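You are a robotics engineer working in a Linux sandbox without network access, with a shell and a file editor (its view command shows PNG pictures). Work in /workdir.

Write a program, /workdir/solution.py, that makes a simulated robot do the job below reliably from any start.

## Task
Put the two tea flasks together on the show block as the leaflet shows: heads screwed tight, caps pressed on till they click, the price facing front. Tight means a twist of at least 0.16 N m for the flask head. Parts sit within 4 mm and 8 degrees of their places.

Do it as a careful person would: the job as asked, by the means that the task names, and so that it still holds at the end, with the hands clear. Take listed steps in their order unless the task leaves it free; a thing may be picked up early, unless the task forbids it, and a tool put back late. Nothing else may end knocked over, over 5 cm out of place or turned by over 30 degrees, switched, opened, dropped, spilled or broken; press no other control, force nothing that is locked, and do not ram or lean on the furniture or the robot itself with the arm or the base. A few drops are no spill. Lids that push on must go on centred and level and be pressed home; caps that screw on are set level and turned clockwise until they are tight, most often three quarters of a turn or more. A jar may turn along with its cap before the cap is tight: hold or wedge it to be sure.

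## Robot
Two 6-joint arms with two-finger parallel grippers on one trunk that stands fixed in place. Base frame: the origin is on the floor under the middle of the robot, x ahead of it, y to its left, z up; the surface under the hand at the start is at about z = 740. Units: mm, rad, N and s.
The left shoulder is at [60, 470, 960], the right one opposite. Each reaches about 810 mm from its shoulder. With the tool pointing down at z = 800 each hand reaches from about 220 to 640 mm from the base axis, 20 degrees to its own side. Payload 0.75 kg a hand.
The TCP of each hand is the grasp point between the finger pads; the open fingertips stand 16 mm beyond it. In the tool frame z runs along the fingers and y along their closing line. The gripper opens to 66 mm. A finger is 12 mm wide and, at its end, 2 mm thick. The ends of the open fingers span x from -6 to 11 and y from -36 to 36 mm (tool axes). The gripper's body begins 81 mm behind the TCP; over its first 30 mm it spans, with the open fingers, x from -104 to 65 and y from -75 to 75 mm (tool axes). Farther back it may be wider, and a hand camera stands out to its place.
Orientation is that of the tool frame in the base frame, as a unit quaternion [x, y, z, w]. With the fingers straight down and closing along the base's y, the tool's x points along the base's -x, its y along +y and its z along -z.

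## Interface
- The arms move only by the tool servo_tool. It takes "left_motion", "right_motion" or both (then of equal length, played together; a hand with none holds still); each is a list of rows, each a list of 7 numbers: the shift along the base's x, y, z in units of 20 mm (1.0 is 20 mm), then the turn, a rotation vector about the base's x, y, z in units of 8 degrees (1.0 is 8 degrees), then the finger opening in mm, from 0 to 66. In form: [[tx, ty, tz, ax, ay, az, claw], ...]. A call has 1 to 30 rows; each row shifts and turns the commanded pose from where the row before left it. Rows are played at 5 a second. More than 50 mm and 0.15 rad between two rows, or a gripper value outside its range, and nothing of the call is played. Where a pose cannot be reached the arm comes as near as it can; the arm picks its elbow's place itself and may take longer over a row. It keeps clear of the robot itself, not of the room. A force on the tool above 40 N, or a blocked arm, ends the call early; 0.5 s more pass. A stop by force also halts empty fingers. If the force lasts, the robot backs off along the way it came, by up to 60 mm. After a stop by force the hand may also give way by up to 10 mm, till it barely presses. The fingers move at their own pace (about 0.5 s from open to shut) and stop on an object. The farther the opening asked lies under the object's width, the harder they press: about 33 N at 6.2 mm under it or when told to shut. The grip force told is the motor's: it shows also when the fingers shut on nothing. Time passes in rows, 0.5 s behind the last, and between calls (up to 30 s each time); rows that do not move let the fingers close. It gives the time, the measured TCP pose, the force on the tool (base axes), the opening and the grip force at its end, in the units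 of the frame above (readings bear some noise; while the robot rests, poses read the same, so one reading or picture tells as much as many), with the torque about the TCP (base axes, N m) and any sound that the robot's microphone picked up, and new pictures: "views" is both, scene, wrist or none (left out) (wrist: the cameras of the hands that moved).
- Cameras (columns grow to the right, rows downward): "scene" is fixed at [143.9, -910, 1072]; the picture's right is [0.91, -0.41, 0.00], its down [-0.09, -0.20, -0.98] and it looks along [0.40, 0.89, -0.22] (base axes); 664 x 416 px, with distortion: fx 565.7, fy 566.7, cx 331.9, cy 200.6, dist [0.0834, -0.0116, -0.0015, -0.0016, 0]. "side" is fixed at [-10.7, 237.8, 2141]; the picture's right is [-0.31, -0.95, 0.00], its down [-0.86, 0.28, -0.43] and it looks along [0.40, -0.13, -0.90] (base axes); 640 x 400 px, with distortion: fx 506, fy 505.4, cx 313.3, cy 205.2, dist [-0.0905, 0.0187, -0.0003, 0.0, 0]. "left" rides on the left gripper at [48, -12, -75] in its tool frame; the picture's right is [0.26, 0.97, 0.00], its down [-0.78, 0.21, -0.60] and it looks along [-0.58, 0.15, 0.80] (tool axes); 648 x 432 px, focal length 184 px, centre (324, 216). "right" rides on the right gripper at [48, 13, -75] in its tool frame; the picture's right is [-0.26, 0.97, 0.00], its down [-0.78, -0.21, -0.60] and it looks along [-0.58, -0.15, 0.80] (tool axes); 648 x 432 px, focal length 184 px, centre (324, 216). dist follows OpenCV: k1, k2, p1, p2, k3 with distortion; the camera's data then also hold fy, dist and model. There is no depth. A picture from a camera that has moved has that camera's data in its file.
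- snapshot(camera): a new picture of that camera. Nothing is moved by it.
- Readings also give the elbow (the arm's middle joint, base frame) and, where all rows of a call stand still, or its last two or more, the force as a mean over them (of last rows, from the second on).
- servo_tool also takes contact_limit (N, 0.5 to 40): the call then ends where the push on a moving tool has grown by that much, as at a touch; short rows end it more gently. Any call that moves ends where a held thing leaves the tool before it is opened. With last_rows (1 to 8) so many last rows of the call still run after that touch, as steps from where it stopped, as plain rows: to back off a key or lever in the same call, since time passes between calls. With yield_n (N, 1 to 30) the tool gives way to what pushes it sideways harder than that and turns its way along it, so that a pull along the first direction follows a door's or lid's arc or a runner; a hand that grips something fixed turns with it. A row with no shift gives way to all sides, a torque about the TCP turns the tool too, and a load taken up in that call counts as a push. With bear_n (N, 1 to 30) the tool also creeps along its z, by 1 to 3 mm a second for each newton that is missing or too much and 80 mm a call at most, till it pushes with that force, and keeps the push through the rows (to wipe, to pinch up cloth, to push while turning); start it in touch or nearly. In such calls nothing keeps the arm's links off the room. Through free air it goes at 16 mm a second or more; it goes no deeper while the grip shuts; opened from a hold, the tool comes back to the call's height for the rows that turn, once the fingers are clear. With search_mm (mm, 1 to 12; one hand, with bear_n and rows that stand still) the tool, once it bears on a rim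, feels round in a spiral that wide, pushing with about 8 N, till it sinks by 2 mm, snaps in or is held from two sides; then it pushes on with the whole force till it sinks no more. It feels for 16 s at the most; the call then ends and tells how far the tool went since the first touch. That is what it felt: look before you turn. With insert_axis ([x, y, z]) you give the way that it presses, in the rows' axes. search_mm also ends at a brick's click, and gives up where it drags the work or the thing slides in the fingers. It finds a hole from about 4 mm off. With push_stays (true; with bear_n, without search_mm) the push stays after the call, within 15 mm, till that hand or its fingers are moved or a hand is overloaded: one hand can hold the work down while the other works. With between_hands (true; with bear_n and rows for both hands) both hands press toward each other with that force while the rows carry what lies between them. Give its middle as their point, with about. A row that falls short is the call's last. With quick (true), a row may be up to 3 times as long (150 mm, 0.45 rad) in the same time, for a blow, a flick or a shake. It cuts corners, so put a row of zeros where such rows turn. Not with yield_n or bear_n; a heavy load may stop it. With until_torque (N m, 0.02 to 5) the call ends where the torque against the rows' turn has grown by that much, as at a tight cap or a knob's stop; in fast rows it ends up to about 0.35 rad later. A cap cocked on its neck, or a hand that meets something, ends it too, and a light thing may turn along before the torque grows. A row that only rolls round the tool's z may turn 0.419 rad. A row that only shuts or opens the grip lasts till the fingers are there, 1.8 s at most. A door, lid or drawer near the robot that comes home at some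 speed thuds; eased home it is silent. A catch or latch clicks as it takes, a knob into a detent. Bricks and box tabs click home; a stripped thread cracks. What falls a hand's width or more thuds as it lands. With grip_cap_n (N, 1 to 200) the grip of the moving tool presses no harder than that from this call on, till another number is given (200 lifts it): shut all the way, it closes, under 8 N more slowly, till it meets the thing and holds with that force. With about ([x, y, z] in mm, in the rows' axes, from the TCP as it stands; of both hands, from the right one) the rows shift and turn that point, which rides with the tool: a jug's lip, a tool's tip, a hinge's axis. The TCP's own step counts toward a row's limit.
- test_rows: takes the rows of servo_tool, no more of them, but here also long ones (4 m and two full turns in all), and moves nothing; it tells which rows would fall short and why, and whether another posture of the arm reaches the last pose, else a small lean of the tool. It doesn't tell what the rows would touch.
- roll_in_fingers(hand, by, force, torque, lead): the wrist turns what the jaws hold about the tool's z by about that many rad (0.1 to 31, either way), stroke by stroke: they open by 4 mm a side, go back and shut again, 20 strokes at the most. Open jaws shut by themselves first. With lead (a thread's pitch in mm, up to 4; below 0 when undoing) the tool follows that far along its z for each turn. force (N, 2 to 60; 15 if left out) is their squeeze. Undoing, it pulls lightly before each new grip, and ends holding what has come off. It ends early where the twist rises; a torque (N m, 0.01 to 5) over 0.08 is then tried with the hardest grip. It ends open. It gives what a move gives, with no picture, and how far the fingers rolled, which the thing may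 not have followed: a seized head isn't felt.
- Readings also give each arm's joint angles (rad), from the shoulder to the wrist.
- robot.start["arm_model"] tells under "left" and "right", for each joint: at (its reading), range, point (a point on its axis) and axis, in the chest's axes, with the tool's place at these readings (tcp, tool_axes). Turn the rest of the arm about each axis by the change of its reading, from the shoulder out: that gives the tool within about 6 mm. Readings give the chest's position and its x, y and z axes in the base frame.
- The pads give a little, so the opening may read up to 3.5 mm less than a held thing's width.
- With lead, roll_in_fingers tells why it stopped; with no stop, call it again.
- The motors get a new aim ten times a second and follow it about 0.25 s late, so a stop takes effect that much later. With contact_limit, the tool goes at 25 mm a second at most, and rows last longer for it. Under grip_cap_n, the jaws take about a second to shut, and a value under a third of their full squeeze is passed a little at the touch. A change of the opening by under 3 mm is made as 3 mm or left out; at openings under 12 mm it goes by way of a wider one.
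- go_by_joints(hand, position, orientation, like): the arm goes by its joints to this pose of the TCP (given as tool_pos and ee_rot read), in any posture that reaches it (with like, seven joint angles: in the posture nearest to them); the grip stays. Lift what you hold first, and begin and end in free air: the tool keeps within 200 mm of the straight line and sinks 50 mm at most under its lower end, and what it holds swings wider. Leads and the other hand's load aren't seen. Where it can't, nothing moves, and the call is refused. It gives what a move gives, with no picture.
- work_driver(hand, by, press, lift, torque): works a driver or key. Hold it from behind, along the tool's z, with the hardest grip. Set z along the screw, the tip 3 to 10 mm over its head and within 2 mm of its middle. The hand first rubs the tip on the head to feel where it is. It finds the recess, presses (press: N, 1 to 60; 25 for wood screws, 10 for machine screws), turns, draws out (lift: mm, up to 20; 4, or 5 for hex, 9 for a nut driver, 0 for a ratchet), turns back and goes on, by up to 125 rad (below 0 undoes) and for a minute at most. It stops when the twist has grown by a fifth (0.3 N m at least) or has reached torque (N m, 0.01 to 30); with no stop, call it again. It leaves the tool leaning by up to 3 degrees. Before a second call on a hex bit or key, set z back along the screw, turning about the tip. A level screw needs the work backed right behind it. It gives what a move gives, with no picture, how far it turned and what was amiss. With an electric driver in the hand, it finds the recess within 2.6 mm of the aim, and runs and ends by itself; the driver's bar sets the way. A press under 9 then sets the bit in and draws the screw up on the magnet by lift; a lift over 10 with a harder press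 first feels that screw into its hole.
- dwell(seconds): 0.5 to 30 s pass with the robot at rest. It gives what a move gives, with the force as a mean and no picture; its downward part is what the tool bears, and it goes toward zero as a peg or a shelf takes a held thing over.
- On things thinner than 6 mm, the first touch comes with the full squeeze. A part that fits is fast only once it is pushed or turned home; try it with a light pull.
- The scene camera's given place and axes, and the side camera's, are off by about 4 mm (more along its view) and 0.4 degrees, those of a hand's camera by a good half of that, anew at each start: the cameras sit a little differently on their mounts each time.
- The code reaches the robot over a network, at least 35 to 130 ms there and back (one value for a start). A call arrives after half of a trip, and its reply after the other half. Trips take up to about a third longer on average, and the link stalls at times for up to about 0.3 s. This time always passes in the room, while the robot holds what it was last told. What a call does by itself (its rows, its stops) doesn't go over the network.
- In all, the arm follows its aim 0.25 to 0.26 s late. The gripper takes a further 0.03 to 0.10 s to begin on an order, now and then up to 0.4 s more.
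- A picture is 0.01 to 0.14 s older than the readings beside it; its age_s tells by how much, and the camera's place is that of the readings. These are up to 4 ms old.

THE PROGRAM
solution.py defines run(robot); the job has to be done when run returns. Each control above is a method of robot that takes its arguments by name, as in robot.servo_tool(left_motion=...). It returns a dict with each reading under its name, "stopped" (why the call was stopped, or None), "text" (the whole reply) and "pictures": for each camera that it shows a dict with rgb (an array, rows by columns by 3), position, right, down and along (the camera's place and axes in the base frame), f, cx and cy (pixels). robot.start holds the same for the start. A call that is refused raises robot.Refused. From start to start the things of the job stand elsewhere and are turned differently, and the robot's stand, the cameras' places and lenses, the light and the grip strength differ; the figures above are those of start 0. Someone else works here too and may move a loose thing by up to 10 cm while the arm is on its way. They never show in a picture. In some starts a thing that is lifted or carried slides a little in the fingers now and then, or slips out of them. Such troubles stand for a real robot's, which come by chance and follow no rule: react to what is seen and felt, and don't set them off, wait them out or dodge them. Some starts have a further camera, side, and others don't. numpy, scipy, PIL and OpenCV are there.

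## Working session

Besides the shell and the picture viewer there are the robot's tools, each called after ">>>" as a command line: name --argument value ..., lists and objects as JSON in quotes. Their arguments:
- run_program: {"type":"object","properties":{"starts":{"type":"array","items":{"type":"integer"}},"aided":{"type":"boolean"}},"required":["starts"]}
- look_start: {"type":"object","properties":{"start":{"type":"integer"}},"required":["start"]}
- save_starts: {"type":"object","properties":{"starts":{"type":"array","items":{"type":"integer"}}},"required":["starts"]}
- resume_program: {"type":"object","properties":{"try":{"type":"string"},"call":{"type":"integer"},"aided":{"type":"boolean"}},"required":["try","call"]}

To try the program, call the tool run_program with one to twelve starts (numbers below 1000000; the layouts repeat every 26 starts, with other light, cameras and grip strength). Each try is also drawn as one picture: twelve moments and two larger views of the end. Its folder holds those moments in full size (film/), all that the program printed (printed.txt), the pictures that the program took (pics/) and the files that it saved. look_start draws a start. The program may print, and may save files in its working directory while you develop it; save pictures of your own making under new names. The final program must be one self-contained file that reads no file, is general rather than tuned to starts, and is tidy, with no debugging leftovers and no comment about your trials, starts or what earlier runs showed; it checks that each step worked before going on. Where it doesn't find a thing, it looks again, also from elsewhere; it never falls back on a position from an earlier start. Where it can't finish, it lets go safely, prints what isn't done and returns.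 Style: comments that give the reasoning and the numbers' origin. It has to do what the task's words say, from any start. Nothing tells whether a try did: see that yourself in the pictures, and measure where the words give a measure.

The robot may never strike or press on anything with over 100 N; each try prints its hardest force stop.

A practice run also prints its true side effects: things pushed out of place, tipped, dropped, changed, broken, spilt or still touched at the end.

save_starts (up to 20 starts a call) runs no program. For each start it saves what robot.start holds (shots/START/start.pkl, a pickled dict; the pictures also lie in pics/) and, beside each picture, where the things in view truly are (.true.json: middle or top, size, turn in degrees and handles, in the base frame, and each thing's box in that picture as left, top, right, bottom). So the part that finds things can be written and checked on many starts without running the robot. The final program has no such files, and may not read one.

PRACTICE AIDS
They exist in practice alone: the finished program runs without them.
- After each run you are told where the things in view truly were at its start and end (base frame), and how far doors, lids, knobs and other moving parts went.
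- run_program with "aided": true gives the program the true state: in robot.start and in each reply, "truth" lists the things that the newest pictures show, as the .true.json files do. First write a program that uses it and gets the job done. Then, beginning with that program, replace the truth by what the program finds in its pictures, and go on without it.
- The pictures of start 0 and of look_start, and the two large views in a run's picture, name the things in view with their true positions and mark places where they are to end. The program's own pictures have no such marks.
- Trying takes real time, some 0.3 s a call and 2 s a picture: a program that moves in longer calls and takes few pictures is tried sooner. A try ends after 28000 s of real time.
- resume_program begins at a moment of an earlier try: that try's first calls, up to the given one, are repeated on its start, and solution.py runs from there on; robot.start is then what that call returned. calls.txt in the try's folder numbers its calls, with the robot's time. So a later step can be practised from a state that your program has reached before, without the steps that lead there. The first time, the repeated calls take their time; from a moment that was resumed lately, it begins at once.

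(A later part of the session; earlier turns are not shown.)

```bash
cd /workdir && cat src/c_kit.py src/d_arm.py
```

```text
# ----------------------------------------------------------------------------
# The kit. All sizes were measured in close-up pictures. Places are given in the
# kit's own frame: on the floor under the middle of the show block, x away from
# the robot, y to its left. Where that frame lies is found anew in every run.
# ----------------------------------------------------------------------------
TABLE_TOP, BOARD_TOP, BLOCK_TOP = 740.0, 748.0, 758.3
BOARD_X, BOARD_Y = (-192.3, 146.2), (-429.3, 429.3)
BLOCK_X, BLOCK_Y = (-62.3, 62.3), (-115.0, 115.0)
SEATS = {1: (15.6, 60.1, BLOCK_TOP), -1: (15.6, -60.1, BLOCK_TOP)}      # by side: 1 is left, -1 is right
SLOT = (-44.2, 0.0, BLOCK_TOP)
STANDS = {1: (-102.5, 175.0, BOARD_TOP), -1: (-102.5, -175.0, BOARD_TOP)}
HOLDER = (-147.5, 0.0, BOARD_TOP)

# The board is blue and all around it is wood, which gives its outline a known colour step.
BOARD = Body(Shape(solids=[box(BOARD_X, BOARD_Y, (-1, 0))], lines=outline(BOARD_X, BOARD_Y, 0), step=(1, 0, -1)),
             pose((0, 0, BOARD_TOP)))
BLOCK = Body(Shape(solids=[box(BLOCK_X, BLOCK_Y, (BOARD_TOP, BLOCK_TOP))], step=(-1, 0, 1),
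                   lines=outline(BLOCK_X, BLOCK_Y, BOARD_TOP) + outline(BLOCK_X, BLOCK_Y, BLOCK_TOP)), pose())
SEAT = Shape(tubes=[(32.1, 36.5, 0, 8.5)], circles=[(r, z) for r in (32.1, 36.5) for z in (0.1, 8.5)])
SLOT_WALLS = Shape(solids=[box((2.1 * s, 7 * s), (-33.5, 33.5), (0, 10.2)) for s in (1, -1)]
                   + [box((-7, 7), (29.5 * s, 33.5 * s), (0, 10.2)) for s in (1, -1)],
                   lines=outline((-7, 7), (-33.5, 33.5), 0.1) + outline((-2.1, 2.1), (-29.5, 29.5), 10.2))
SHOW_BLOCK = [BLOCK, Body(SLOT_WALLS, pose(SLOT))] + [Body(SEAT, pose(place)) for place in SEATS.values()]

TABLE = Body(Shape(solids=[box((-900, 900), (-1200, 1200), (600, TABLE_TOP)),
                           box(BOARD_X, BOARD_Y, (TABLE_TOP, BOARD_TOP - 1))]), pose())
# The leaflet on its easel, grown by the 20 mm by which its place varies.
LEAFLET = Body(Shape(solids=[[(x, y, z) for x, z in ((135, 740), (135, 752), (285, 1012), (330, 1012), (400, 740))
                              for y in (-232, 232)]]), pose())
FITTINGS = [Body(Shape(solids=[box((-5, 5), (-21, 21), (0, 9))]), pose(HOLDER))]
FITTINGS += [Body(Shape(tubes=[(0, 25, 0, 7.5), (0, 17, 0, 13)]), pose(place)) for place in STANDS.values()]


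class Kind:
    """A sort of part. Its frame is at the middle of its underside, z up when it stands as it should."""

    def __init__(self, name, shape, width, grip_height, grip_force, round_=True):
        self.name, self.shape, self.round = name, shape, round_
        self.width, self.grip_height, self.grip_force = width, grip_height, grip_force
        self.height = shape.bounds[1, 2]
        self.skin = shape.skin(8)
        points = np.random.default_rng(0).uniform(*shape.bounds, (4000, 3))
        self.inside = points[shape.distance(points) < 0][:150]


BOOT = Kind('boot', Shape(tubes=[(27.6, 29.4, 1.5, 25.7), (0, 28, 0, 3)], flanks=[(29.4, 1.5, 25.7)],
                          circles=[(29.4, 25.7), (27.6, 25.7), (29, 0.5)]), 58.8, 21, 12)
FLASK = Kind('flask', Shape(tubes=[(0, 26, 3.4, 106), (0, 22.6, 0, 3.4), (0, 23.6, 106, 112), (17.9, 19.5, 112, 130)],
                            flanks=[(26, 3.4, 106), (19.5, 119, 129)],
                            circles=[(25, 1.1), (23.6, 112), (17.9, 130), (19.5, 130)]), 52, 70, 25)
LOOP = Kind('loop', Shape(rods=[((27, 8.3 * s, 3.1), (41, 8.9 * s, 3.1), 2.4) for s in (1, -1)]
                          + [((46.7, -4, 3.1), (46.7, 4, 3.1), 2.4)]), 22, 4, 0, round_=False)
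RING = Kind('carry ring', Shape(tubes=[(21.2, 27.3, 0, 6)], rods=LOOP.shape.rods,
                                circles=[(27.3, 6), (21.2, 6), (27.3, 0.1)]), 54.6, 4, 12, round_=False)
STRAINER = Kind('strainer', Shape(tubes=[(0, 16.2, 4, 42), (0, 12.5, 0, 4), (15.1, 20.1, 42, 50)],
                                  flanks=[(16.2, 5, 42), (20.1, 42, 50)],
                                  circles=[(20.1, 50), (15.1, 50), (20.1, 42), (14.9, 1.3)]), 40.2, 48.5, 12)
HEAD = Kind('head', Shape(tubes=[(0, 25.85, 0, 23.5), (6.4, 10.7, 23.5, 36.6)],
                          circles=[(25.85, 0.1), (25.85, 23.5), (10.7, 36.6), (6.4, 36.6)]), 51.7, 14, 30)
CAP = Kind('cap', Shape(tubes=[(0, 17.05, 0, 14.3), (0, 14.2, 14.3, 18)], flanks=[(17.05, 0, 14.3)],
                        circles=[(17.05, 0.1), (17.05, 14.3), (14.2, 18)]), 34.1, 11, 20)
SIGN_X, SIGN_Y = (-1.6, 1.6), (-28.8, 28.8)
SIGN = Kind('price sign', Shape(solids=[box(SIGN_X, SIGN_Y, (0, 47))],
                                lines=outline(SIGN_X, SIGN_Y, 47) + outline(SIGN_X, SIGN_Y, 0.1)
                                + [((x, y, 0), (x, y, 47)) for x in SIGN_X for y in SIGN_Y]),
            57.6, 36, 6, round_=False)


# In the leaflet's order: what each part goes on (None: the block), how high over that one's
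# underside it ends, and how far it sinks from where it can first touch.
STACK = {BOOT: (None, 1.7, 6.8), FLASK: (BOOT, 4.0, 21.7), RING: (FLASK, 112.0, 17.6), STRAINER: (FLASK, 87.6, 42.0),
         HEAD: (FLASK, 124.0, 13.6), CAP: (HEAD, 26.3, 10.3), SIGN: (None, 1.7, 11.3)}
HEAD_DOWN, CAP_DOWN = 119.5, 24.5       # the same heights once screwed tight and clicked on


class Part(Body):
    def __init__(self, kind, side, colour, T=None):
        super().__init__(kind.shape, T)
        self.kind, self.side, self.colour = kind, side, colour
        self.name = {1: 'left ', -1: 'right ', 0: ''}[side] + kind.name
        self.placed = self.finished = False
        self.steps = self.proofs = 0
        self.not_at = []                        # places where a closer look did not bear it out

    def at(self, T):
        other = copy.copy(self)
        other.T = T
        return other

    @property
    def middle(self):
        return apply(self.T, self.kind.height / 2 * EZ)


# ----------------------------------------------------------------------------
# The arm. Link lengths and ranges are those of robot.start["arm_model"]. Its
# third joint is locked; the other six are counted so that both arms are alike.
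# ----------------------------------------------------------------------------
SHOULDER = np.array([60.0, 470.0, 960.0])
UPPER_ARM, FOREARM, HAND = np.array([59.55, 0.0, 300.0]), 300.0, 199.7
JOINTS = [0, 1, 3, 4, 5, 6]
JOINT_SIGNS = {1: np.array([-1, 1, 1, -1, 1, -1]), -1: np.ones(6)}
JOINT_RANGE = np.array([(-3.05, 3.05), (-1.81, 1.22), (0.04, 3.10), (-3.05, 3.05), (-1.83, 2.19), (-3.05, 3.05)])
WRIST_REACH = 596.0                 # from the shoulder; rows fall short from about 597 mm on
STIFFNESS = np.array([140, 235, 360, 42, 97, 40])      # N m / rad, from the force read against the joints' lag
LAG_LEARNING = np.array([0.3, 0.7, 0.7, 0, 0.5, 0])    # the share of a miss that is put down to the lag
DOWN = np.diag([-1.0, 1.0, -1.0])   # the tool with its fingers straight down
OPEN = 66.0
PAD = np.array([4.0, 0.0, 8.0])     # the middle of the pads' last 16 mm, in the tool frame


def chain(q):
    """The tool's pose in the shoulder's frame, and each joint's axis and a point on it."""
    R, axes, frames = np.eye(3), [], []
    for angle, (i, j, k) in zip(q, [(0, 1, 2), (2, 0, 1), (2, 0, 1), (0, 1, 2), (2, 0, 1), (0, 1, 2)]):
        step = np.eye(3)
        step[i, i] = step[j, j] = np.cos(angle)
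        step[j, i], step[i, j] = np.sin(angle), -np.sin(angle)
        axes.append(R[:, k])
        R = R @ step
        frames.append(R)
    elbow = frames[1] @ UPPER_ARM
    wrist = elbow + FOREARM * frames[2][:, 2]
    return pose(wrist + HAND * R[:, 2], R), np.array(axes), np.array([0 * elbow, 0 * elbow, elbow] + [wrist] * 3)


def jacobian(q, point=(0, 0, 0)):
    T, axes, origins = chain(q)
    return np.vstack([np.cross(axes, apply(T, point) - origins).T, axes.T])


def postures(T):
    """The two elbow-up postures that give this tool pose; none where it is too far or too near."""
    wrist, upper = T[:3, 3] - HAND * T[:3, 2], np.linalg.norm(UPPER_ARM)
    reach, crank = np.linalg.norm(wrist), np.arctan2(UPPER_ARM[0], UPPER_ARM[2])
    if not 150 < reach < WRIST_REACH:
        return []
    bend = np.arccos((reach ** 2 - upper ** 2 - FOREARM ** 2) / (2 * upper * FOREARM))
    lean = (np.arctan2(np.hypot(*wrist[:2]), wrist[2])
            - np.arctan2(FOREARM * np.sin(bend), upper + FOREARM * np.cos(bend)))
    first = [heading(wrist), lean - crank, bend + crank]
    M = chain(first + [0, 0, 0])[0][:3, :3].T @ T[:3, :3]
    roll, pitch, spin = heading(M[:, 2]), np.arccos(M[2, 2].clip(-1, 1)), np.arctan2(M[2, 1], -M[2, 0])
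    return [np.r_[first, roll, pitch, spin], np.r_[first, wrap(roll + np.pi), -pitch, wrap(spin + np.pi)]]


def usual_lag(q, way):
    """How far each joint's command leads it (rad) while it moves the given way: friction and sag, as measured."""
    T, axes, _ = chain(q)
    lever, hanging = np.sin(q[1] + 0.2), axes @ np.cross(T[:3, 2], -EZ)
    lag = way * np.array([2.4, 0, 7.5, 1.7, 4.4, 2.0]) - np.array([0, 0, 4, 17 * hanging[3], 11 * hanging[4], 0])
    lag[1] = 3 - 13.5 * lever if way[1] > 0 else -30 - 29 * lever
    return lag / 1000


def finger(gap, side, corners):
    return (np.array(corners, float) + [0, (gap - OPEN) / 2, 0]) * [1, side, 1]


def gripper(gap):
    """The gripper as an obstacle. Sizes are the robot's data sheet's, shared out as the pictures show."""
    blade = [(x, y, z) for xs, ys, z in (((0, 10), (33, 36), 16), ((-27, 32), (39, 55), -50),
                                         ((-22, 26), (39, 75), -81)) for x in xs for y in ys]
    return Shape(solids=[finger(gap, 1, blade), finger(gap, -1, blade)])


PALM = Shape(solids=[box((-32, 32), (-75, 75), (-111, -81)), box((-104, -25), (-26, 26), (-140, -81)),
                     box((30, 68), (-28, 28), (-100, -68)), box((-38, 38), (-42, 42), (-225, -111))])
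PALM_SKIN = PALM.skin(20)
LINK = Shape(tubes=[(0, 42, 0, 300)])


def finger_screen(gap):
    """What the fingers hide from their own camera."""
    blade = [(9.6, 33, 17), (0.5, 33, 17), (-25, 39.5, -48), (-17, 40, -85), (24, 41, -85), (30, 41, -50),
             (20, 39, -36), (9.6, 36, 17), (0.5, 36, 17), (-17, 62, -85), (24, 62, -85), (30, 62, -50),
             (20, 56, -30), (-19, 62, -55)]
    return Shape(solids=[finger(gap, 1, blade), finger(gap, -1, blade), box((-30, 22), (-75, 75), (-110, -74))])


def finger_edges(gap):
    """The dark fingers' outlines in the tool frame, which tell how the camera sits on the hand."""
    lines = [((-0.2, 33.0, 15.1), (-22.9, 39.3, -46.5)), ((8.6, 33.1, 16), (1.2, 33.1, 16)),
             ((18.2, 55.5, -29.5), (9.3, 34.9, 16.1)), ((-17.3, 40.5, -58), (-17.5, 40.6, -66))]
    shape = Shape(lines=[finger(gap, 1, line) for line in lines], step=(1, 1, 1))
    return [Body(shape, np.diag([1.0, side, 1, 1])) for side in (1, -1)]


class Trouble(Exception):
    """A step went otherwise than planned; the job looks again and decides anew."""


class Stopped(Trouble):
    """A move was cut short."""


class Arm:
    """One arm, seen in the kit's frame.

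    The readings are degrees off the truth, but a few constants explain that to half a millimetre:
    the joints' zeros, the shoulder's place and the camera's seat. A Kalman filter learns them from
    every picture that shows the board or the block.
    """

    # One sigma (rad, mm) of: six joint zeros; shift and turn of the shoulder and of the camera's seat;
    # and the shift and turn of the tool that all this leaves unexplained at any one place.
    DOUBT = np.r_[np.array([1.5, 1, 1, 4.5, 1, 2.5]) * DEG, 10, 10, 4, np.array([0.5, 0.5, 1]) * DEG,
                  1.6, 1.6, 3, np.full(3, 0.3 * DEG), np.full(3, 0.5), np.full(3, 0.15 * DEG)]

    def __init__(self, robot, side, kit):
        self.robot, self.side, self.name = robot, side, 'left' if side > 0 else 'right'
        self.shoulder = SHOULDER * [1, side, 1]
        self.stand = inv(kit) @ pose(self.shoulder)
        self.seat = pose((47.7, -12.7 * side, -75.45),
                         Rotation.from_euler('ZYX', [90 - 14.85 * side, 0, -36.65], degrees=True).as_matrix())
        self.x, self.P = np.zeros(24), np.diag(self.DOUBT ** 2)
        self.way, self.extra_lag = np.ones(6), {1: np.zeros(6), -1: np.zeros(6)}
        self.opening, self.heard = OPEN, ''
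        self.held = self.in_hand = self.board = None
        self.read(robot.start)
        self.commanded(self.q)

    # -- where things are ------------------------------------------------------

    def read(self, reply):
        self.reply, self.gap = reply, reply[self.name + '_finger_gap']
        self.heard += reply.get('heard', '')
        q = np.array(reply[self.name + '_joint angles'])[JOINTS] * JOINT_SIGNS[self.side]
        # Angles are told to 1 mrad only, the tool's place to 0.1 mm: let that sharpen them.
        J, miss = jacobian(q)[:3], reply[self.name + '_tool_pos'] - self.shoulder - chain(q)[0][:3, 3]
        self.q = q + J.T @ np.linalg.solve(J @ J.T + 300 ** 2 * np.eye(3), miss)

    def base(self, x=None):
        return moved(self.stand, (self.x if x is None else x)[6:12])

    def tool(self, q=None, x=None):
        x = self.x if x is None else x
        return moved(self.base(x) @ chain((self.q if q is None else q) + x[:6])[0], x[18:])

    def mount(self, x=None):
        return self.seat @ moved(np.eye(4), (self.x if x is None else x)[12:18])

    def solve(self, T, near=None):
        """The readings at which the tool truly has the pose T: all of them, or the one nearest to a posture."""
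        found = [q - self.x[:6] for q in postures(inv(self.base()) @ moved(T, -self.x[18:]))]
        found = [q for q in found if (q > JOINT_RANGE[:, 0] + 0.02).all() and (q < JOINT_RANGE[:, 1] - 0.02).all()]
        return found if near is None else min(found, key=lambda q: np.abs(q - near).sum(), default=None)

    def bodies(self):
        """The arm as an obstacle to sight and to the other arm."""
        joints = apply(self.base(), chain(self.q + self.x[:6])[2][1:4])
        links = [Body(LINK, pose(a, Rotation.align_vectors([b - a], [EZ])[0].as_matrix()))
                 for a, b in zip(joints, joints[1:])]
        return links + [Body(PALM, self.tool()), Body(gripper(self.gap), self.tool())]

    # -- calibration -----------------------------------------------------------

    def learn(self, picture, camera, bodies, others, tries):
        """Update the constants from a picture of known bodies; camera(x) is its pose as they predict it.

        tries are (stages, start in sigmas along the most doubtful way); the first good fit ends them.
        """
        picture.T = camera(self.x)
        H = np.stack([twist(camera(self.x + 1e-3 * d), picture.T) for d in np.diag(self.DOUBT)], 1) / (1e-3 * self.DOUBT)
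        # Sorted so that the first freedom is the one that moves the picture most, a turn counting at 200 mm.
        scale = np.repeat([1.0, 200.0], 3)
        spread, axes = np.linalg.eigh(H @ self.P @ H.T * np.outer(scale, scale))
        free = (axes * np.sqrt(spread))[:, ::-1] / scale[:, None]
        # The bodies moving one way is the camera moving the other.
        fits = (Fit([picture], bodies, others, picture.eye, -free, stages, start * np.eye(6)[0]) for stages, start in tries)
        _, fit = best_of(((f.total - f.a @ f.a / 4) / (f.count + 10), f) for f in fits)
        if fit and fit.support > 0.42 and fit.a @ fit.a < 60:
            gain = self.P @ H.T @ np.linalg.inv(free).T
            step = gain @ fit.a
            self.x = self.x + step
            self.P = self.P - gain @ (np.eye(6) - fit.doubt) @ gain.T
            # Some doubt returns: for the curvature over a long step, and so that the filter never goes deaf.
            self.P += np.diag((0.02 * self.DOUBT) ** 2 + (0.02 * self.DOUBT * np.abs(step / self.DOUBT).max()) ** 2)
            picture.T = camera(self.x)
        return fit.support if fit else 0

    def locate(self, picture, landmarks, others, rough=False):
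        """Place a picture from the hand's camera in the kit's frame by the landmarks in it."""
        self.x[18:], self.P[18:], self.P[:, 18:] = 0, 0, 0
        self.P[18:, 18:] = np.diag(self.DOUBT[18:] ** 2)
        sight = (picture, lambda x: self.tool(picture.q, x) @ self.mount(x), landmarks, others)
        if rough:
            self.learn(*sight, [(((50, True), (25, True), (10, True)), start) for start in (0, -1, 1, -2, 2)])
        picture.support = self.learn(*sight, [(((6, True), (3, False)), 0), (((20, True), (8, True), (3, False)), 0)])

    def snapshot(self, rough=False):
        reply = self.call('snapshot', camera=self.name)
        picture = Picture(reply['pictures'][self.name])
        if rough:
            self.learn(picture, self.mount, finger_edges(self.gap), [],
                       [(((16, True), (6, True), (3, True)), start) for start in (0, -1, 1)])
        picture.q, picture.screens = self.q, [Body(finger_screen(self.gap), inv(self.mount()))]
        return picture

    # -- motion ----------------------------------------------------------------

    def call(self, control, **arguments):
        try:
            reply = getattr(self.robot, control)(**arguments)
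        except self.robot.Refused as refusal:
            raise Trouble(f'{control} was refused: {refusal}')
        if self.name + '_joint angles' in reply:
            self.read(reply)
        return reply

    def commanded(self, q):
        """Rows count from the commanded pose, which no reading tells, so it is kept track of."""
        self.order, self.command, self.push = q, chain(q)[0], np.zeros(3)

    def jump(self, q):
        """Go by joints through free air; that sets the commanded pose exactly."""
        before, target, like = self.q, chain(q)[0], np.zeros(7)
        like[JOINTS] = q * JOINT_SIGNS[self.side]
        self.call('go_by_joints', hand=self.name, position=(target[:3, 3] + self.shoulder).tolist(),
                  orientation=Rotation.from_matrix(target[:3, :3]).as_quat().tolist(), like=like.tolist())
        self.commanded(q)
        self.way = np.where(self.q >= before, 1.0, -1.0)

    def play(self, path, push=(0, 0, 0), free=True):
        """Lead the joints through the postures, a row each, while the pads come to push with the given force.

        The joints are springs with friction, so each is commanded ahead by its lag, and by the
        deflection that the push takes. In free air, what they still miss corrects the lags.
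        """
        aim, moving, rows = self.q, np.zeros(6, bool), []
        pushes = np.linspace(self.push, push, len(path) + 1)[1:]
        waist = self.order[0] - aim[0]
        for k, (q, self.push) in enumerate(zip(path, pushes)):
            # A joint with next to nothing to do keeps its command, and so stays put in its friction.
            goes = (np.abs(q - aim) > 0.0005) | moving & ((q - aim) * self.way > 0)
            self.way, aim, moving = np.where(goes, np.sign(q - aim), self.way), np.where(goes, q, aim), moving | goes
            lag = usual_lag(aim, self.way) + np.where(self.way > 0, self.extra_lag[1], self.extra_lag[-1])
            if moving[0]:                       # the waist is hardly damped: a sudden lead would make it coast
                lag[0] = waist = waist + (lag[0] - waist) / min(3, len(path) - k)
            self.order = np.where(moving, aim + lag, self.order)
            load = jacobian(aim + self.x[:6], PAD)[:3].T @ self.push / 1000
            target = chain(self.order + load / STIFFNESS)[0]
            step = twist(target, self.command)
            n = int(max(np.linalg.norm(step[:3]) / 48, np.linalg.norm(step[3:]) / 0.145)) + 1
            rows += [np.r_[step[:3] / 20 / n, step[3:] / (8 * DEG) / n, self.opening].tolist()] * n
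            self.command = target
        for k in range(0, len(rows), 30):
            self.servo(rows[k:k + 30])
        if free:
            miss = np.where(moving, aim - self.q, 0).clip(-0.02, 0.02) * LAG_LEARNING
            for way, extra in self.extra_lag.items():
                extra[:] = (extra + miss * np.where(self.way == way, 1, 0.3)).clip(-0.03, 0.03)

    def servo(self, rows, **options):
        reply = self.call('servo_tool', **{self.name + '_motion': rows}, **options)
        cut_short = reply['stopped'] or next((key for key in reply if 'out of reach' in key), None)
        if cut_short:
            self.commanded(self.q)              # after a stop the command is the measured pose
            raise Stopped(f'the {self.name} arm stopped: {cut_short}')

    def grip(self, opening, force=None):
        """Work the fingers while the arm's command stays as it is; a gentle grip takes a second to shut."""
        self.opening = float(np.clip(opening, 0, OPEN))
        row = [0] * 6 + [self.opening]
        self.servo([row]) if force is None else self.servo([row] * 3, grip_cap_n=force)

    def follow(self, poses, q=None):
        """Postures through the poses, going on from the posture q; None where the arm cannot follow."""
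        q, path = self.q if q is None else q, []
        for T in poses:
            before, q = q, self.solve(T, q)
            if q is None or np.abs(q - before).max() > 0.5:
                return None
            path.append(q)
        return path

    def line(self, T, step=8.0, q=None):
        """Postures that lead the pads straight to where the pose T has them, slow at both ends."""
        origin = self.tool(q) @ pose(PAD)
        way = twist(T @ pose(PAD), origin)
        shares = eased(max(np.linalg.norm(way[:3]), 150 * np.linalg.norm(way[3:])) / step)
        return self.follow([moved(origin, share * way) @ pose(-PAD) for share in shares], q)

    def glide(self, T, step=8.0, **options):
        self.play(self.sure(self.line(T, step)), **options)

    def sure(self, path):
        if path is None:
            raise Trouble(f'the {self.name} arm cannot go that way')
        return path

    def near(self, T, point, within, q=None):
        """Whether the given point of the tool is where the pose T has it; height and tilt matter least."""
        miss = apply(T, point) - apply(self.tool(q), point)
        turn = np.linalg.norm(twist(T, self.tool(q))[3:])
        return np.hypot(*miss[:2]) < within and abs(miss[2]) < 2 + within and turn < (0.7 + within) * DEG

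    def settle(self, T, point=PAD, within=0.8):
        """Correct the pose. The wrist has little friction, so it takes up small misses alone; the
        big joints stop true only after a run-up, so for a larger miss the hand comes down anew.
        The wrist follows its command to half a degree only, which is why this can take a few goes."""
        weights = np.array([1, 1, 0.15, 35, 35, 35])
        for _ in range(6):
            if self.near(T, point, within):
                return
            miss = np.r_[apply(T, point) - apply(self.tool(), point), twist(T, self.tool())[3:]]
            J = np.kron(np.eye(2), self.base()[:3, :3]) @ jacobian(self.q + self.x[:6], point)[:, 3:]
            J = J * weights[:, None]
            nudge = np.r_[0, 0, 0, np.linalg.solve(J.T @ J + 4 * np.eye(3), J.T @ (miss * weights))]
            if self.near(T, point, 0.8 * within, self.q + nudge):
                self.play([self.q + share * nudge for share in (0.5, 0.9, 1)], free=False)
            else:
                rise = self.sure(self.line(shifted(T, 8 * EZ), 3))
                self.play(rise + self.sure(self.line(T, 3, rise[-1])))


def eased(rows):
    """Shares of a way that takes this many rows at full speed; the slow end keeps the joints from coasting."""
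    n = int(np.ceil(1.5 * rows)) + 1
    t = np.arange(1, n + 1) / n
    return t * t * (3 - 2 * t)


def swing(q0, q1, step=40.0):
    """Postures along the straight way in joint space."""
    longest = max(np.linalg.norm(jacobian(q) @ (q1 - q0) * np.repeat([1, 300], 3)) for q in (q0, (q0 + q1) / 2, q1))
    return [q0 + share * (q1 - q0) for share in eased(max(longest, 150 * np.abs(q1 - q0).max()) / step)]
```

```bash
cd /workdir && cat src/e_find.py src/f_room.py
```

```text
# ----------------------------------------------------------------------------
# Finding a part: its colour votes for places, and its edges decide.
# ----------------------------------------------------------------------------
CELL = 4.0
GRID = np.stack(np.meshgrid(np.arange(-380, 290, CELL), np.arange(-580, 581, CELL), indexing='ij'), -1)


def beyond(xy, x_range, y_range):
    """How far places lie outside a rectangle along x and along y; negative inside."""
    return np.abs(xy - [np.mean(x_range), np.mean(y_range)]) - [np.ptp(x_range) / 2, np.ptp(y_range) / 2]


def floor_under(xy):
    z = np.where(beyond(xy, BOARD_X, BOARD_Y).max(-1) < 0, BOARD_TOP, TABLE_TOP)
    for stand in STANDS.values():
        z = np.where(np.linalg.norm(xy - stand[:2], axis=-1) < 25, BOARD_TOP + 8, z)
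    return np.where(beyond(xy, BLOCK_X, BLOCK_Y).max(-1) < 0, BLOCK_TOP, z)


def board_colour(picture, things):
    """The board's log-colour in this picture, which stands for light and camera; None if too little is seen."""
    points = np.array(list(itertools.product(np.linspace(*BOARD_X, 20)[1:-1], np.linspace(*BOARD_Y, 44)[1:-1],
                                             [BOARD_TOP + 0.1])))
    seen = points[picture.sees(points, things, -3)]
    return np.median(picture.at(picture.log, picture.project(seen)), 0) if len(seen) > 40 else None


@functools.lru_cache(24)
def colour_votes(picture, colour):
    """A map of the picture: 1 on this colour, -1 on bare board or wood, 0 elsewhere."""
    r, g, b = np.moveaxis(picture.log - picture.board, 2, 0)
    light, warm, green = (r + g + b) / 3, r - b, g - (r + b) / 2
    # The limits lie midway between the colours' clusters, measured against the board under many lights.
    bare = ((light > -0.35) & (np.abs(warm) < 0.06) & (np.abs(green) < 0.04)
            | (light > -0.2) & (warm > 0.47) & (np.abs(green - 0.05) < 0.07))
    own = {'black': light < -0.65, 'green': (green > 0.15) & (warm < 0.52), 'yellow': (green > 0.16) & (warm > 0.6),
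           'steel': (np.abs(green - 0.02) < 0.08) & (warm < 0.62),
           'red': (green < -0.08) | (light > -0.2) & (green < 0.02)}[colour]
    return np.where(bare, -1, own).astype(np.float32)


def covered(picture, things):
    """A map of the picture: where it shows the robot or one of these things."""
    pixels = np.stack(np.meshgrid(*(np.arange(1, n, 3) for n in picture.size)), -1)
    rays = np.c_[(pixels.reshape(-1, 2) - picture.centre) / picture.f, np.ones(pixels.size // 2)] @ picture.T[:3, :3].T
    ends = picture.eye + rays * ((picture.eye[2] - TABLE_TOP) / np.maximum(-rays[:, 2:], 0.1))
    known = ~picture.sees(ends, things, -2.5)
    return cv2.resize(known.reshape(pixels.shape[:2]).astype(np.uint8), tuple(picture.size),
                      interpolation=cv2.INTER_NEAREST) > 0


def attitudes(kind):
    """The ways that a part can rest, as lists of poses over the point under its middle."""
    headings = [rot(a * DEG * EZ) for a in range(0, 360, 15)]
    if kind is SIGN:
        return [[pose(R=R) for R in headings if R[0, 0] > 0]]
    if kind is RING:
        return [[pose(R=R) for R in headings]]
    # On its side a part leans from its widest rim down to its foot.
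    foot = kind.shape.tubes[0][1]
    over = rot((np.pi / 2 - np.arcsin((kind.width / 2 - foot) / kind.height)) * EY)
    return [[pose()], [pose(R=R) @ pose((-kind.height / 2, 0, foot), over) for R in headings]]


def restings(kind, xy, attitude):
    """The poses that the part may have at this place: near the board's edge it may lean over it."""
    outside = beyond(xy, BOARD_X, BOARD_Y)
    out, radius = outside.max(), kind.shape.tubes[0][1] if kind.round else 0
    if not -6 < out < radius + 6 or attitude[2, 2] < 0.9:
        return [pose(np.r_[xy, floor_under(xy)]) @ attitude]
    outward = np.eye(3)[outside.argmax()] * np.sign(xy[outside.argmax()])
    tilt = np.arcsin(min((BOARD_TOP - TABLE_TOP) / (radius + max(out, 0) + 1e-6), 1))
    leaning = pose(np.r_[xy, TABLE_TOP + radius * np.sin(tilt)] - outward * np.sin(tilt) * kind.height / 2,
                   rot(tilt * np.cross(EZ, outward)))
    return [T @ attitude for T, possible in ((pose(np.r_[xy, BOARD_TOP]), out < 8), (leaning, kind.round),
                                             (pose(np.r_[xy, TABLE_TOP]), out > radius - 6)) if possible]


def rest_freedom(part, shift, turn):
    """How a part at rest may be off: one that stands on a level face can only slide and spin."""
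    level = part.T[2, 2] > 0.999
    return freedom((shift, shift, 0.7 if level else 2),
                   (0.3 if level else 3,) * 2 + (0 if part.kind.round and level else turn,))


def judge(part, pictures, things, free, about=None, outlines_first=True):
    """Lay the part on the edges near its pose: (score, pose). The score is the share of its edges
    that are found, less where its colour is missing; true poses get about 0.7, others under 0.45."""
    fit = Fit(pictures, [part], things, part.middle if about is None else about, free, ((8, outlines_first), (3, False)))
    points = apply(fit.move @ part.T, part.kind.inside)
    votes = np.concatenate([p.at(colour_votes(p, part.colour), p.project(points[p.sees(points, things)]))
                            for p in pictures])
    colour = votes.sum() / (np.abs(votes).sum() + 0.1 * len(votes) + 1)
    if part.placed and not (votes < 0).any():   # of a flask, often just the steel neck is in sight
        colour = max(colour, 0.5)
    return fit.total / (fit.count + 10) * min(colour + 0.3, 1), fit.move @ part.T


def best_of(sightings, enough=0.62):
    """The best of some (score, pose), which are worked out only until one is good enough."""
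    best = 0, None
    for sighting in sightings:
        best = max(best, sighting, key=lambda s: s[0])
        if best[0] > enough:
            break
    return best


def sightings_near(part, pictures, things, free, spread=6):
    """Fits from the part's pose and, as one may catch on a shadow, from some places round it."""
    for by in np.vstack([np.zeros(3), circle(spread, 0, 5)]):
        for outlines_first in (True, False):
            yield judge(part.at(shifted(part.T, by)), pictures, things, free, outlines_first=outlines_first)


def search(part, pictures, coloured, wooden, allowed):
    """The best (score, pose) for the part on the allowed cells; other coloured things get no votes."""
    kind, floor, things = part.kind, floor_under(GRID), coloured + wooden
    maps = [np.minimum(colour_votes(picture, part.colour), ~covered(picture, coloured)) for picture in pictures]

    @functools.lru_cache(None)
    def layer(level):
        points = np.dstack([GRID, floor + level * 2 * CELL + 3])
        uvs = [picture.project(points) for picture in pictures]
        votes = sum(p.at(m, uv) * p.shows(uv) for p, m, uv in zip(pictures, maps, uvs))
        return np.pad(votes, 25)

    def rough_sightings(poses):
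        scores = np.zeros((len(poses), *floor.shape), np.float32)
        for score, attitude in zip(scores, poses):
            for i, j, level in np.round((apply(attitude, kind.inside) - 3 * EZ) / [CELL, CELL, 2 * CELL]).astype(int):
                score += layer(max(level, 0))[25 + i:, 25 + j:][:floor.shape[0], :floor.shape[1]] / len(kind.inside)
        best = scores.max(0) * allowed
        for _ in range(4):
            i, j = np.unravel_index(best.argmax(), best.shape)
            if best[i, j] < 0.3:
                return
            best[np.linalg.norm(GRID - GRID[i, j], axis=2) < 45] = 0
            k = scores[:, i, j].argmax()
            # A colour blob hardly tells how a lying part is turned, nor its two ends apart.
            tries = poses[k % 2::2] if abs(poses[k][2, 2]) < 0.9 else [poses[k]]
            guesses = [part.at(T) for attitude in tries for T in restings(kind, GRID[i, j], attitude)]
            yield best_of((judge(guess, pictures, things, rest_freedom(guess, 5, 12)) for guess in guesses), 1)

    def sightings():
        for poses in attitudes(kind):
            for score, T in rough_sightings(poses):
                yield score, T
                if score > 0.15:
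                    yield from sightings_near(part.at(T), pictures, things, rest_freedom(part.at(T), 5, 12), 8)

    return best_of(sightings())


# ----------------------------------------------------------------------------
# What stands where, and how a hand gets past it.
# ----------------------------------------------------------------------------
# Viewpoints (place, azimuth, tilt) with y counted toward the arm's own side. The first is where a hand
# waits; the first four show that half of the table between them, the rest see behind the taller things.
VIEWS = [((-200, 340, 950), -15, 5), ((-40, 330, 960), 20, 20), ((-120, 150, 960), -60, 15), ((-230, 150, 930), 25, -5),
         ((0, 210, 950), -50, 35), ((-120, 430, 930), 50, 10), ((-240, 250, 900), -70, 0)]
FOUND, LIKELY = 0.5, 0.3            # scores at which a part is taken as found, and as worth a closer look


def locate_kit(picture):
    """The kit's frame in the base frame, to a centimetre, from a fixed camera; None if it is not seen."""
    fits = []
    for x, y in itertools.product(range(425, 726, 75), range(-240, 241, 60)):
        guess = pose((x, y, 0))
        fit = Fit([picture], [Body(b.shape, guess @ b.T) for b in (BOARD, BLOCK)], [], np.array([x, y, BLOCK_TOP]),
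                  freedom((60, 60, 8), (0.5, 0.5, 6)), ((40, True), (15, True), (5, True)))
        fits.append((fit.total, fit.support, fit.move @ guess))
    _, support, T = max(fits, key=lambda f: f[0])
    if support < 0.45:
        return None
    return pose(np.r_[apply(T, (0, 0, BLOCK_TOP))[:2], 0], rot(heading(T[:3, 0]) * EZ))


def tool_axes(azimuth, tilt):
    """Fingers down, then leaning by tilt toward the azimuth; they close across that direction."""
    return rot(azimuth * EZ) @ rot(-tilt * EY) @ DOWN


def strain(q, easy_reach=570):
    """How awkward a posture is for fine work: near full stretch or a joint's stop, the wrist straight or wound up."""
    reach, spare = np.linalg.norm(chain(q)[2][3]), np.minimum(q - JOINT_RANGE[:, 0], JOINT_RANGE[:, 1] - q)
    spare[1] *= 2                       # the shoulder moves the hand farthest, so it needs the least spare
    return ((max(reach - easy_reach, 0) / 8) ** 2 + (max(0.35 - abs(q[4]), 0) / 0.12) ** 2
            + (max(0.2 - spare.min(), 0) / 0.04) ** 2 + 0.3 * q[3] ** 2 + 0.1 * q[5] ** 2
            + 100 * (reach > WRIST_REACH - 4))


@functools.lru_cache(None)
def finger_skin(gap):
    return gripper(gap).skin(7)


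class Room:
    def __init__(self, robot, kit):
        self.arms = {side: Arm(robot, side, kit) for side in (1, -1)}
        colours = {RING: 'yellow', STRAINER: 'steel', CAP: 'yellow', SIGN: 'red'}
        self.parts = {(kind, side): Part(kind, side, colours.get(kind, 'black' if side > 0 else 'green'))
                      for kind in STACK for side in ((0,) if kind is SIGN else (1, -1))}
        self.block = pose()                     # how far the show block, which lies loose, has moved
        # The robot's own platform reaches to x = 170 in the base frame.
        self.platform = Body(Shape(solids=[box((-200, 175), (-700, 700), (0, 880))]), inv(kit))

    # -- seeing ----------------------------------------------------------------

    def show_block(self):
        return [Body(body.shape, self.block @ body.T) for body in SHOW_BLOCK]

    def coloured(self, *but):
        for arm in self.arms.values():
            if arm.held:
                arm.held.T = arm.tool() @ arm.in_hand
        return [LEAFLET, self.platform] + [p for p in self.parts.values() if p.T is not None and p not in but]

    def things(self, *but):
        return self.coloured(*but) + FITTINGS + self.show_block()

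    def look(self, arm, rough=False):
        picture = arm.snapshot(rough)
        picture.other_arm = self.arms[-arm.side].bodies()
        arm.locate(picture, [BOARD] + self.show_block(), self.coloured() + FITTINGS, rough)
        colour = board_colour(picture, self.things())
        picture.board = arm.board = arm.board if colour is None else colour
        return picture

    def survey(self):
        """Calibrate both arms on the board, and find the parts in the same pictures."""
        for arm in self.arms.values():
            arm.jump(self.viewpoint(arm, (-200, 340, 980), 0, 0))
        pictures = {}
        for side, arm in self.arms.items():
            pictures[side] = []
            for k, view in enumerate(VIEWS[:4]):
                self.travel(arm, self.viewpoint(arm, *view))
                pictures[side].append(self.look(arm, rough=k < 2))
            for picture in pictures[side]:      # the first ones were placed by an arm that knew less
                arm.locate(picture, [BOARD] + self.show_block(), self.coloured() + FITTINGS)
            if np.median([picture.support for picture in pictures[side]]) < 0.45:
                raise Trouble(f'the {arm.name} camera does not make out the board')
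            self.park(arm)
        pictures[0] = pictures[1] + pictures[-1]
        # Tall and plainly coloured parts first, so that they are not taken for the others.
        for kind in (FLASK, HEAD, BOOT, RING, CAP, SIGN, STRAINER):
            for part in (p for p in self.parts.values() if p.kind is kind):
                self.spot(part, pictures[part.side], FOUND, GRID[..., 1] * part.side > -30)

    def spot(self, part, pictures, needed, allowed=True):
        """Search the pictures for a part whose place is not known; True if it is found."""
        for place in part.not_at:
            allowed = allowed & (np.linalg.norm(GRID - place, axis=2) > 30)
        score, T = search(part, pictures, self.coloured(part), FITTINGS + self.show_block(), allowed)
        part.T = T if score > needed else None
        return part.T is not None

    def tour(self, side):
        """Pictures from one viewpoint after another, beginning on that side."""
        for side in (side, -side):
            arm = self.use(side)
            for view in VIEWS:
                self.travel(arm, self.viewpoint(arm, *view))
                yield self.look(arm)

    def confirm(self, part, picture):
        """Sharpen the pose of a part at rest; False if it is not where it was."""
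        others, guesses = self.things(part), [part]
        if part.placed and len(Edges(picture, [part], others, 1).points) < 40:
            return True                         # too little of it is in sight to tell
        if not part.placed and part.kind.round and lean(part.T) < 25 * DEG:
            guesses += [part.at(T) for T in restings(part.kind, part.middle[:2], pose()) if lean(T) + lean(part.T) > 0.1]
        # A part in its place has little play, so there the nearest fair fit is the right one.
        doubt, enough = (1.2, 0.45) if part.placed else (3, 0.62)
        score, T = best_of((best_of(sightings_near(guess, [picture], others, rest_freedom(guess, doubt, 4), 2 * doubt),
                                    enough) for guess in guesses), enough)
        if score > 0.35:
            part.T = spun_like(T, part.T) if part.kind.round else T
        return score > 0.35

    def watch_block(self, arm):
        """Measure the show block against the board, since work on it can shift it."""
        picture = arm.snapshot()
        picture.other_arm = self.arms[-arm.side].bodies()
        arm.locate(picture, [BOARD], self.things())
        fit = Fit([picture], self.show_block(), self.coloured() + FITTINGS, apply(self.block, BLOCK_TOP * EZ),
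                  freedom((4, 4, 0), (0, 0, 2)), ((16, True), (6, True), (3, False)))
        if fit.support > 0.45:
            self.block = fit.move @ self.block

    # -- getting about ---------------------------------------------------------

    def clearance(self, arm, path, gap, load=None, but=(), cap=20):
        """The least room (mm) that the hand, the forearm and a load (its points in the tool frame) keep."""
        fine = finger_skin(round(gap)) if load is None else np.vstack([finger_skin(round(gap)), load])
        points, spare = [], np.r_[np.zeros(len(fine)), np.full(len(PALM_SKIN), 4), np.full(6, 45)]
        for q in path:
            elbow, wrist = apply(arm.base(), chain(q + arm.x[:6])[2][2:4])
            points += [apply(arm.tool(q), np.vstack([fine, PALM_SKIN])), np.linspace(elbow, wrist, 6)]
        points, spare = np.vstack(points), np.tile(spare, len(path))
        obstacles = [TABLE, BOARD] + self.things(arm.held, *but) + self.arms[-arm.side].bodies()
        return min((body.distance(points, cap + 45) - spare).min() for body in obstacles).clip(None, cap)

    @staticmethod
    def raised(arm, q, z):
        """A posture with the tool at the height z, drawn toward the shoulder if the reach asks for it."""
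        T = arm.tool(q)
        back = unit((arm.base()[:3, 3] - T[:3, 3]) * [1, 1, 0])
        options = (arm.solve(shifted(T, (z - T[2, 3]) * EZ + pull * back), q) for pull in range(0, 160, 15))
        return q if z <= T[2, 3] else next((option for option in options if option is not None), None)

    def travel(self, arm, goal):
        """Take the hand to a posture: empty over the height of a flask, loaded no higher than needed."""
        load = apply(arm.in_hand, arm.held.kind.skin) if arm.held else None
        gap = arm.gap if arm.held else arm.opening
        # The hand trails its command by some millimetres; at either end it may be nearer than that to things.
        needed = min(14, self.clearance(arm, [arm.q, goal], gap, load) - 1.5)
        start, end = arm.tool()[:3, 3], arm.tool(goal)[:3, 3]
        lowest = 925 if not arm.held and np.linalg.norm(end - start) > 60 else min(start[2], end[2])
        for z in [lowest] + list(np.arange(max(start[2], end[2], lowest), 1130, 25)):
            stops = [arm.q, self.raised(arm, arm.q, z), self.raised(arm, goal, z), goal]
            if any(stop is None for stop in stops):
                continue
            legs = [(a, b) for a, b in zip(stops, stops[1:]) if a is not b]
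            if all(self.clearance(arm, swing(a, b, 18), gap, load) >= needed for a, b in legs):
                return arm.play([q for a, b in legs for q in swing(a, b, 30 if arm.held else 40)])
        raise Trouble(f'no free way for the {arm.name} hand')

    @staticmethod
    def viewpoint(arm, place, azimuth, tilt):
        T = pose(np.multiply(place, [1, arm.side, 1]), tool_axes(azimuth * arm.side * DEG, tilt * DEG))
        return arm.sure(min(arm.solve(T), key=strain, default=None))

    def park(self, arm):
        goal = self.viewpoint(arm, *VIEWS[0])
        if np.abs(goal - arm.q).max() > 0.1:
            self.travel(arm, goal)

    def use(self, side):
        """The arm of that side, once the other is out of its way."""
        self.park(self.arms[-side])
        return self.arms[side]
```

```bash
cd /workdir && cat src/g_hands.py
```

```text
# ----------------------------------------------------------------------------
# Taking a part and setting it down.
# ----------------------------------------------------------------------------
ALL_ROUND = np.arange(-180, 180, 10) * DEG


def grasp(height, azimuth, tilt, point=PAD):
    """The tool's pose in a part's frame, with the pads on either side of its axis."""
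    R = tool_axes(azimuth, tilt)
    return pose(height * EZ - R @ point, R)


def grasps(part):
    """The ways to hold a part. A round one is spun to suit instead; the fingers must miss a ring's loop."""
    azimuths = {RING: [a for a in ALL_ROUND if abs(np.sin(a)) < 0.8], SIGN: [0, np.pi]}.get(part.kind, [0])
    if lean(part.T) < 45 * DEG:
        heights, tilts = [part.kind.grip_height], range(0, 76, 5)
    else:                               # a fallen strainer's rim may lie out of reach, and its foot within
        heights, tilts = [part.kind.grip_height] + [15] * (part.kind is STRAINER), range(0, 176, 5)
    return [grasp(height, azimuth, tilt * DEG) for height in heights for azimuth in azimuths for tilt in tilts]


def opening_for(part):
    return min(OPEN, part.kind.width + 18)


def backed(part, tool, by=None):
    """The tool drawn up and back, which spares reach; by default till the fingertips are well over the part."""
    way = unit(EZ - tool[:3, 2])
    if by is None:
        by = max(apply(part.T, part.kind.skin)[:, 2].max() + 24 - apply(tool, PAD)[2], 30) / way[2]
    return shifted(tool, by * way)


class Hands(Room):
    # -- planning --------------------------------------------------------------

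    @staticmethod
    def stances(arm, part, T, G, setting):
        """(cost, the part's pose, posture) for the grasp G on the part at T, cheapest first."""
        found = []
        for angle in ALL_ROUND if part.kind.round or setting and part.kind is RING else [0]:
            spun = T @ spin(angle)
            _, slope, upward = (spun @ G)[2, :3]
            if abs(slope) < 0.3 and upward < -0.2:              # the fingers close level, and come from above
                # A ring that arrives turned wrongly can be put right, but that takes more work.
                cost = 30 * slope ** 2 + (3 + abs(angle) if part.kind is RING and abs(angle) > DEG else 0)
                found += [(cost + strain(q), spun, q) for q in arm.solve(spun @ G)]
        return sorted(found, key=lambda stance: stance[0])

    def crowding(self, arm, part, T, q):
        """The cost of what stands round the open hand at this posture and on its ways in; None if it hits."""
        there, tool, opening = part.at(T), arm.tool(q), opening_for(part)
        ways = [arm.line(end, 25, q) for end in (backed(there, tool), shifted(tool, (STACK[part.kind][2] + 25) * EZ))]
        if any(way is None for way in ways):
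            return None
        room = self.clearance(arm, [q] + ways[0] + ways[1], opening, but=[part], cap=10)
        hand = apply(tool, np.vstack([finger_skin(round(opening)), PALM_SKIN]))
        return (1 - room / 10) ** 2 * 3 if room > 1 and there.distance(hand, 5).min() > 1 else None

    def best_stance(self, arm, part, stances):
        best = None
        for cost, T, q in stances:
            if best and cost >= best[0] or cost > 14:
                break
            crowding = self.crowding(arm, part, T, q)
            if crowding is not None and (best is None or cost + crowding < best[0]):
                best = cost + crowding, T, q
        return best

    def plan(self, arm, part, goal):
        """(grasp, the part's pose, posture) to take the part so that it can be set at goal; None if none does."""
        options = []
        for G in grasps(part):
            taking = self.stances(arm, part, part.T, G, False)
            setting = taking and self.stances(arm, part, goal, G, True)
            if setting:
                options.append((taking[0][0] + setting[0][0], G, taking, setting))
        best, lowest = None, np.inf
        for least, G, taking, setting in sorted(options, key=lambda option: option[0]):
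            if least >= lowest:
                break
            taking = self.best_stance(arm, part, taking)
            setting = taking and self.best_stance(arm, part, setting)
            if setting and taking[0] + setting[0] < lowest:
                best, lowest = (G, *taking[1:]), taking[0] + setting[0]
        return best

    def free_places(self, part, arms):
        """A few roomy, level places within easy reach of these arms."""
        xy = GRID[::5, ::5].reshape(-1, 2)
        xy = xy[(np.abs(beyond(xy, BOARD_X, BOARD_Y).max(1)) > 40) & (beyond(xy, BLOCK_X, BLOCK_Y).max(1) > 45)
                & (np.abs(xy[:, 1]) < BOARD_Y[1])]
        points = np.c_[xy, floor_under(xy) + 5]
        room = np.min([body.distance(points, 100) for body in self.things(part)], 0)
        cost = (100 - room) / 15 + np.max([np.abs(np.linalg.norm(xy - a.base()[:2, 3], axis=1) - 460) for a in arms], 0) / 30
        cost += np.maximum(beyond(xy, BOARD_X, BOARD_Y).max(1), 0) / 50
        for _ in range(3):
            place = xy[cost.argmin()]
            cost[np.linalg.norm(xy - place, axis=1) < 70] = np.inf
            yield place

    def rests(self, part, arms):
        """Poses in which a part can be put aside: standing if that can be done, else lying."""
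        places = list(self.free_places(part, arms))
        for poses, xy in itertools.product(attitudes(part.kind), places):
            for attitude in poses[::2]:
                yield pose(np.r_[xy, floor_under(xy)]) @ attitude

    # -- the part in the fingers -----------------------------------------------

    def check_held(self, arm, picture):
        """Measure how the part sits in the fingers: it can slide and swivel between the pads."""
        part, tool = arm.held, arm.tool()
        if not self.holds(arm):
            raise Trouble(f'the {part.name} is not in the fingers')
        others, pad = self.things(part), apply(tool, PAD)
        free = freedom((2, 0.6, 2), (1, 3, 1), tool[:3, :3])
        forward = np.cross(tool[:3, 1], EZ)
        slides = [(0, 0, 0)] + sorted(itertools.product((0, -5, 5, -10, -16), (0, -5, 5), (0, -12, 12)),
                                      key=lambda s: np.linalg.norm(np.multiply(s, (1, 1.2, 0.6))))
        guesses = (shifted(turned(part.T, swivel * DEG * tool[:3, 1], pad), down * EZ + ahead * forward)
                   for down, ahead, swivel in slides)
        sightings = (judge(part.at(T), [picture], others, free, pad, outlines_first)
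                     for T in guesses for outlines_first in (False, True))
        # Threads and rims offer false edges, so a slide has to earn its place.
        sightings = ((score - 0.008 * np.linalg.norm(T[:3, 3] - part.T[:3, 3]), T) for score, T in sightings)
        score, T = best_of(itertools.islice(sightings, 6), 0.66)
        if score < 0.55:
            score, T = best_of(itertools.chain([(score, T)], sightings), 0.55)
        if score < 0.35:
            raise Trouble(f'the {part.name} sits oddly in the fingers')
        arm.in_hand = inv(tool) @ (spun_like(T, part.T) if part.kind.round else T)

    @staticmethod
    def holds(arm):
        """Fingers that are told to shut stay apart only on a thing."""
        return arm.opening == 0 and arm.gap > 0.6 * arm.held.kind.width

    # -- taking and setting ----------------------------------------------------

    def pick(self, arm, part, G, q):
        """Take the part; False if it has moved meanwhile, and must be planned for anew."""
        arm.opening = opening_for(part)
        self.travel(arm, arm.sure(arm.solve(backed(part, part.T @ G), q)))
        for by in (None, 4):
            planned, picture = part.T, self.look(arm)
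            if not self.confirm(part, picture):
                self.lose(part, picture)
            if part.T is None or np.linalg.norm(twist(part.T, planned) * np.repeat([1, 80], 3)) > 12:
                if by:
                    arm.glide(backed(part.at(planned), planned @ G))
                return False
            if by is None:
                arm.settle(backed(part, part.T @ G), within=1.5)
                arm.glide(backed(part, part.T @ G, 4))
        arm.glide(part.T @ G, step=3)
        arm.settle(part.T @ G, within=1)
        arm.grip(0, part.kind.grip_force)
        arm.held, arm.in_hand, part.not_at = part, inv(arm.tool()) @ part.T, []
        if not self.holds(arm):
            raise Trouble(f'the fingers shut without the {part.name}')
        arm.glide(shifted(arm.tool(), max(25, STACK[part.kind][2] + 12) * EZ))
        self.check_held(arm, self.look(arm))
        return True

    def lose(self, part, picture):
        """The part is not where it was. It may have been moved a little way, so search this picture first."""
        place = part.middle[:2]
        part.placed = part.finished = False
        if not self.spot(part, [picture], FOUND, np.linalg.norm(GRID - place, axis=2) < 130):
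            part.not_at.append(place)

    def release(self, arm):
        part, arm.held = arm.held, None
        part.T = arm.tool() @ arm.in_hand
        arm.grip(opening_for(part))
        arm.glide(backed(part, arm.tool()))

    def hover(self, arm, goal, height):
        """Bring the held part to that height over goal; gives how it is to be spun there, None if it cannot be."""
        stance = self.best_stance(arm, arm.held, self.stances(arm, arm.held, goal, inv(arm.in_hand), True))
        if stance is None:
            return None
        _, T, q = stance
        self.travel(arm, arm.sure(arm.solve(shifted(T, height * EZ) @ inv(arm.in_hand), q)))
        return inv(goal) @ T

    def set_down(self, arm, rest):
        """Put the held part on a free place; False if the way it is held does not allow that pose."""
        spun = self.hover(arm, rest, 25)
        if spun is None:
            return False
        try:
            self.check_held(arm, self.look(arm))
        except Trouble:
            if not self.holds(arm):
                raise
        arm.glide(shifted(rest @ spun, -1.5 * EZ) @ inv(arm.in_hand), step=4, free=False)
        part = arm.held
        self.release(arm)
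        part.T = rest @ spun
        return True

    def put_aside(self, arm):
        if not any(self.set_down(arm, rest) for rest in self.rests(arm.held, [arm])):
            raise Trouble(f'there is no place for the {arm.held.name}')
```

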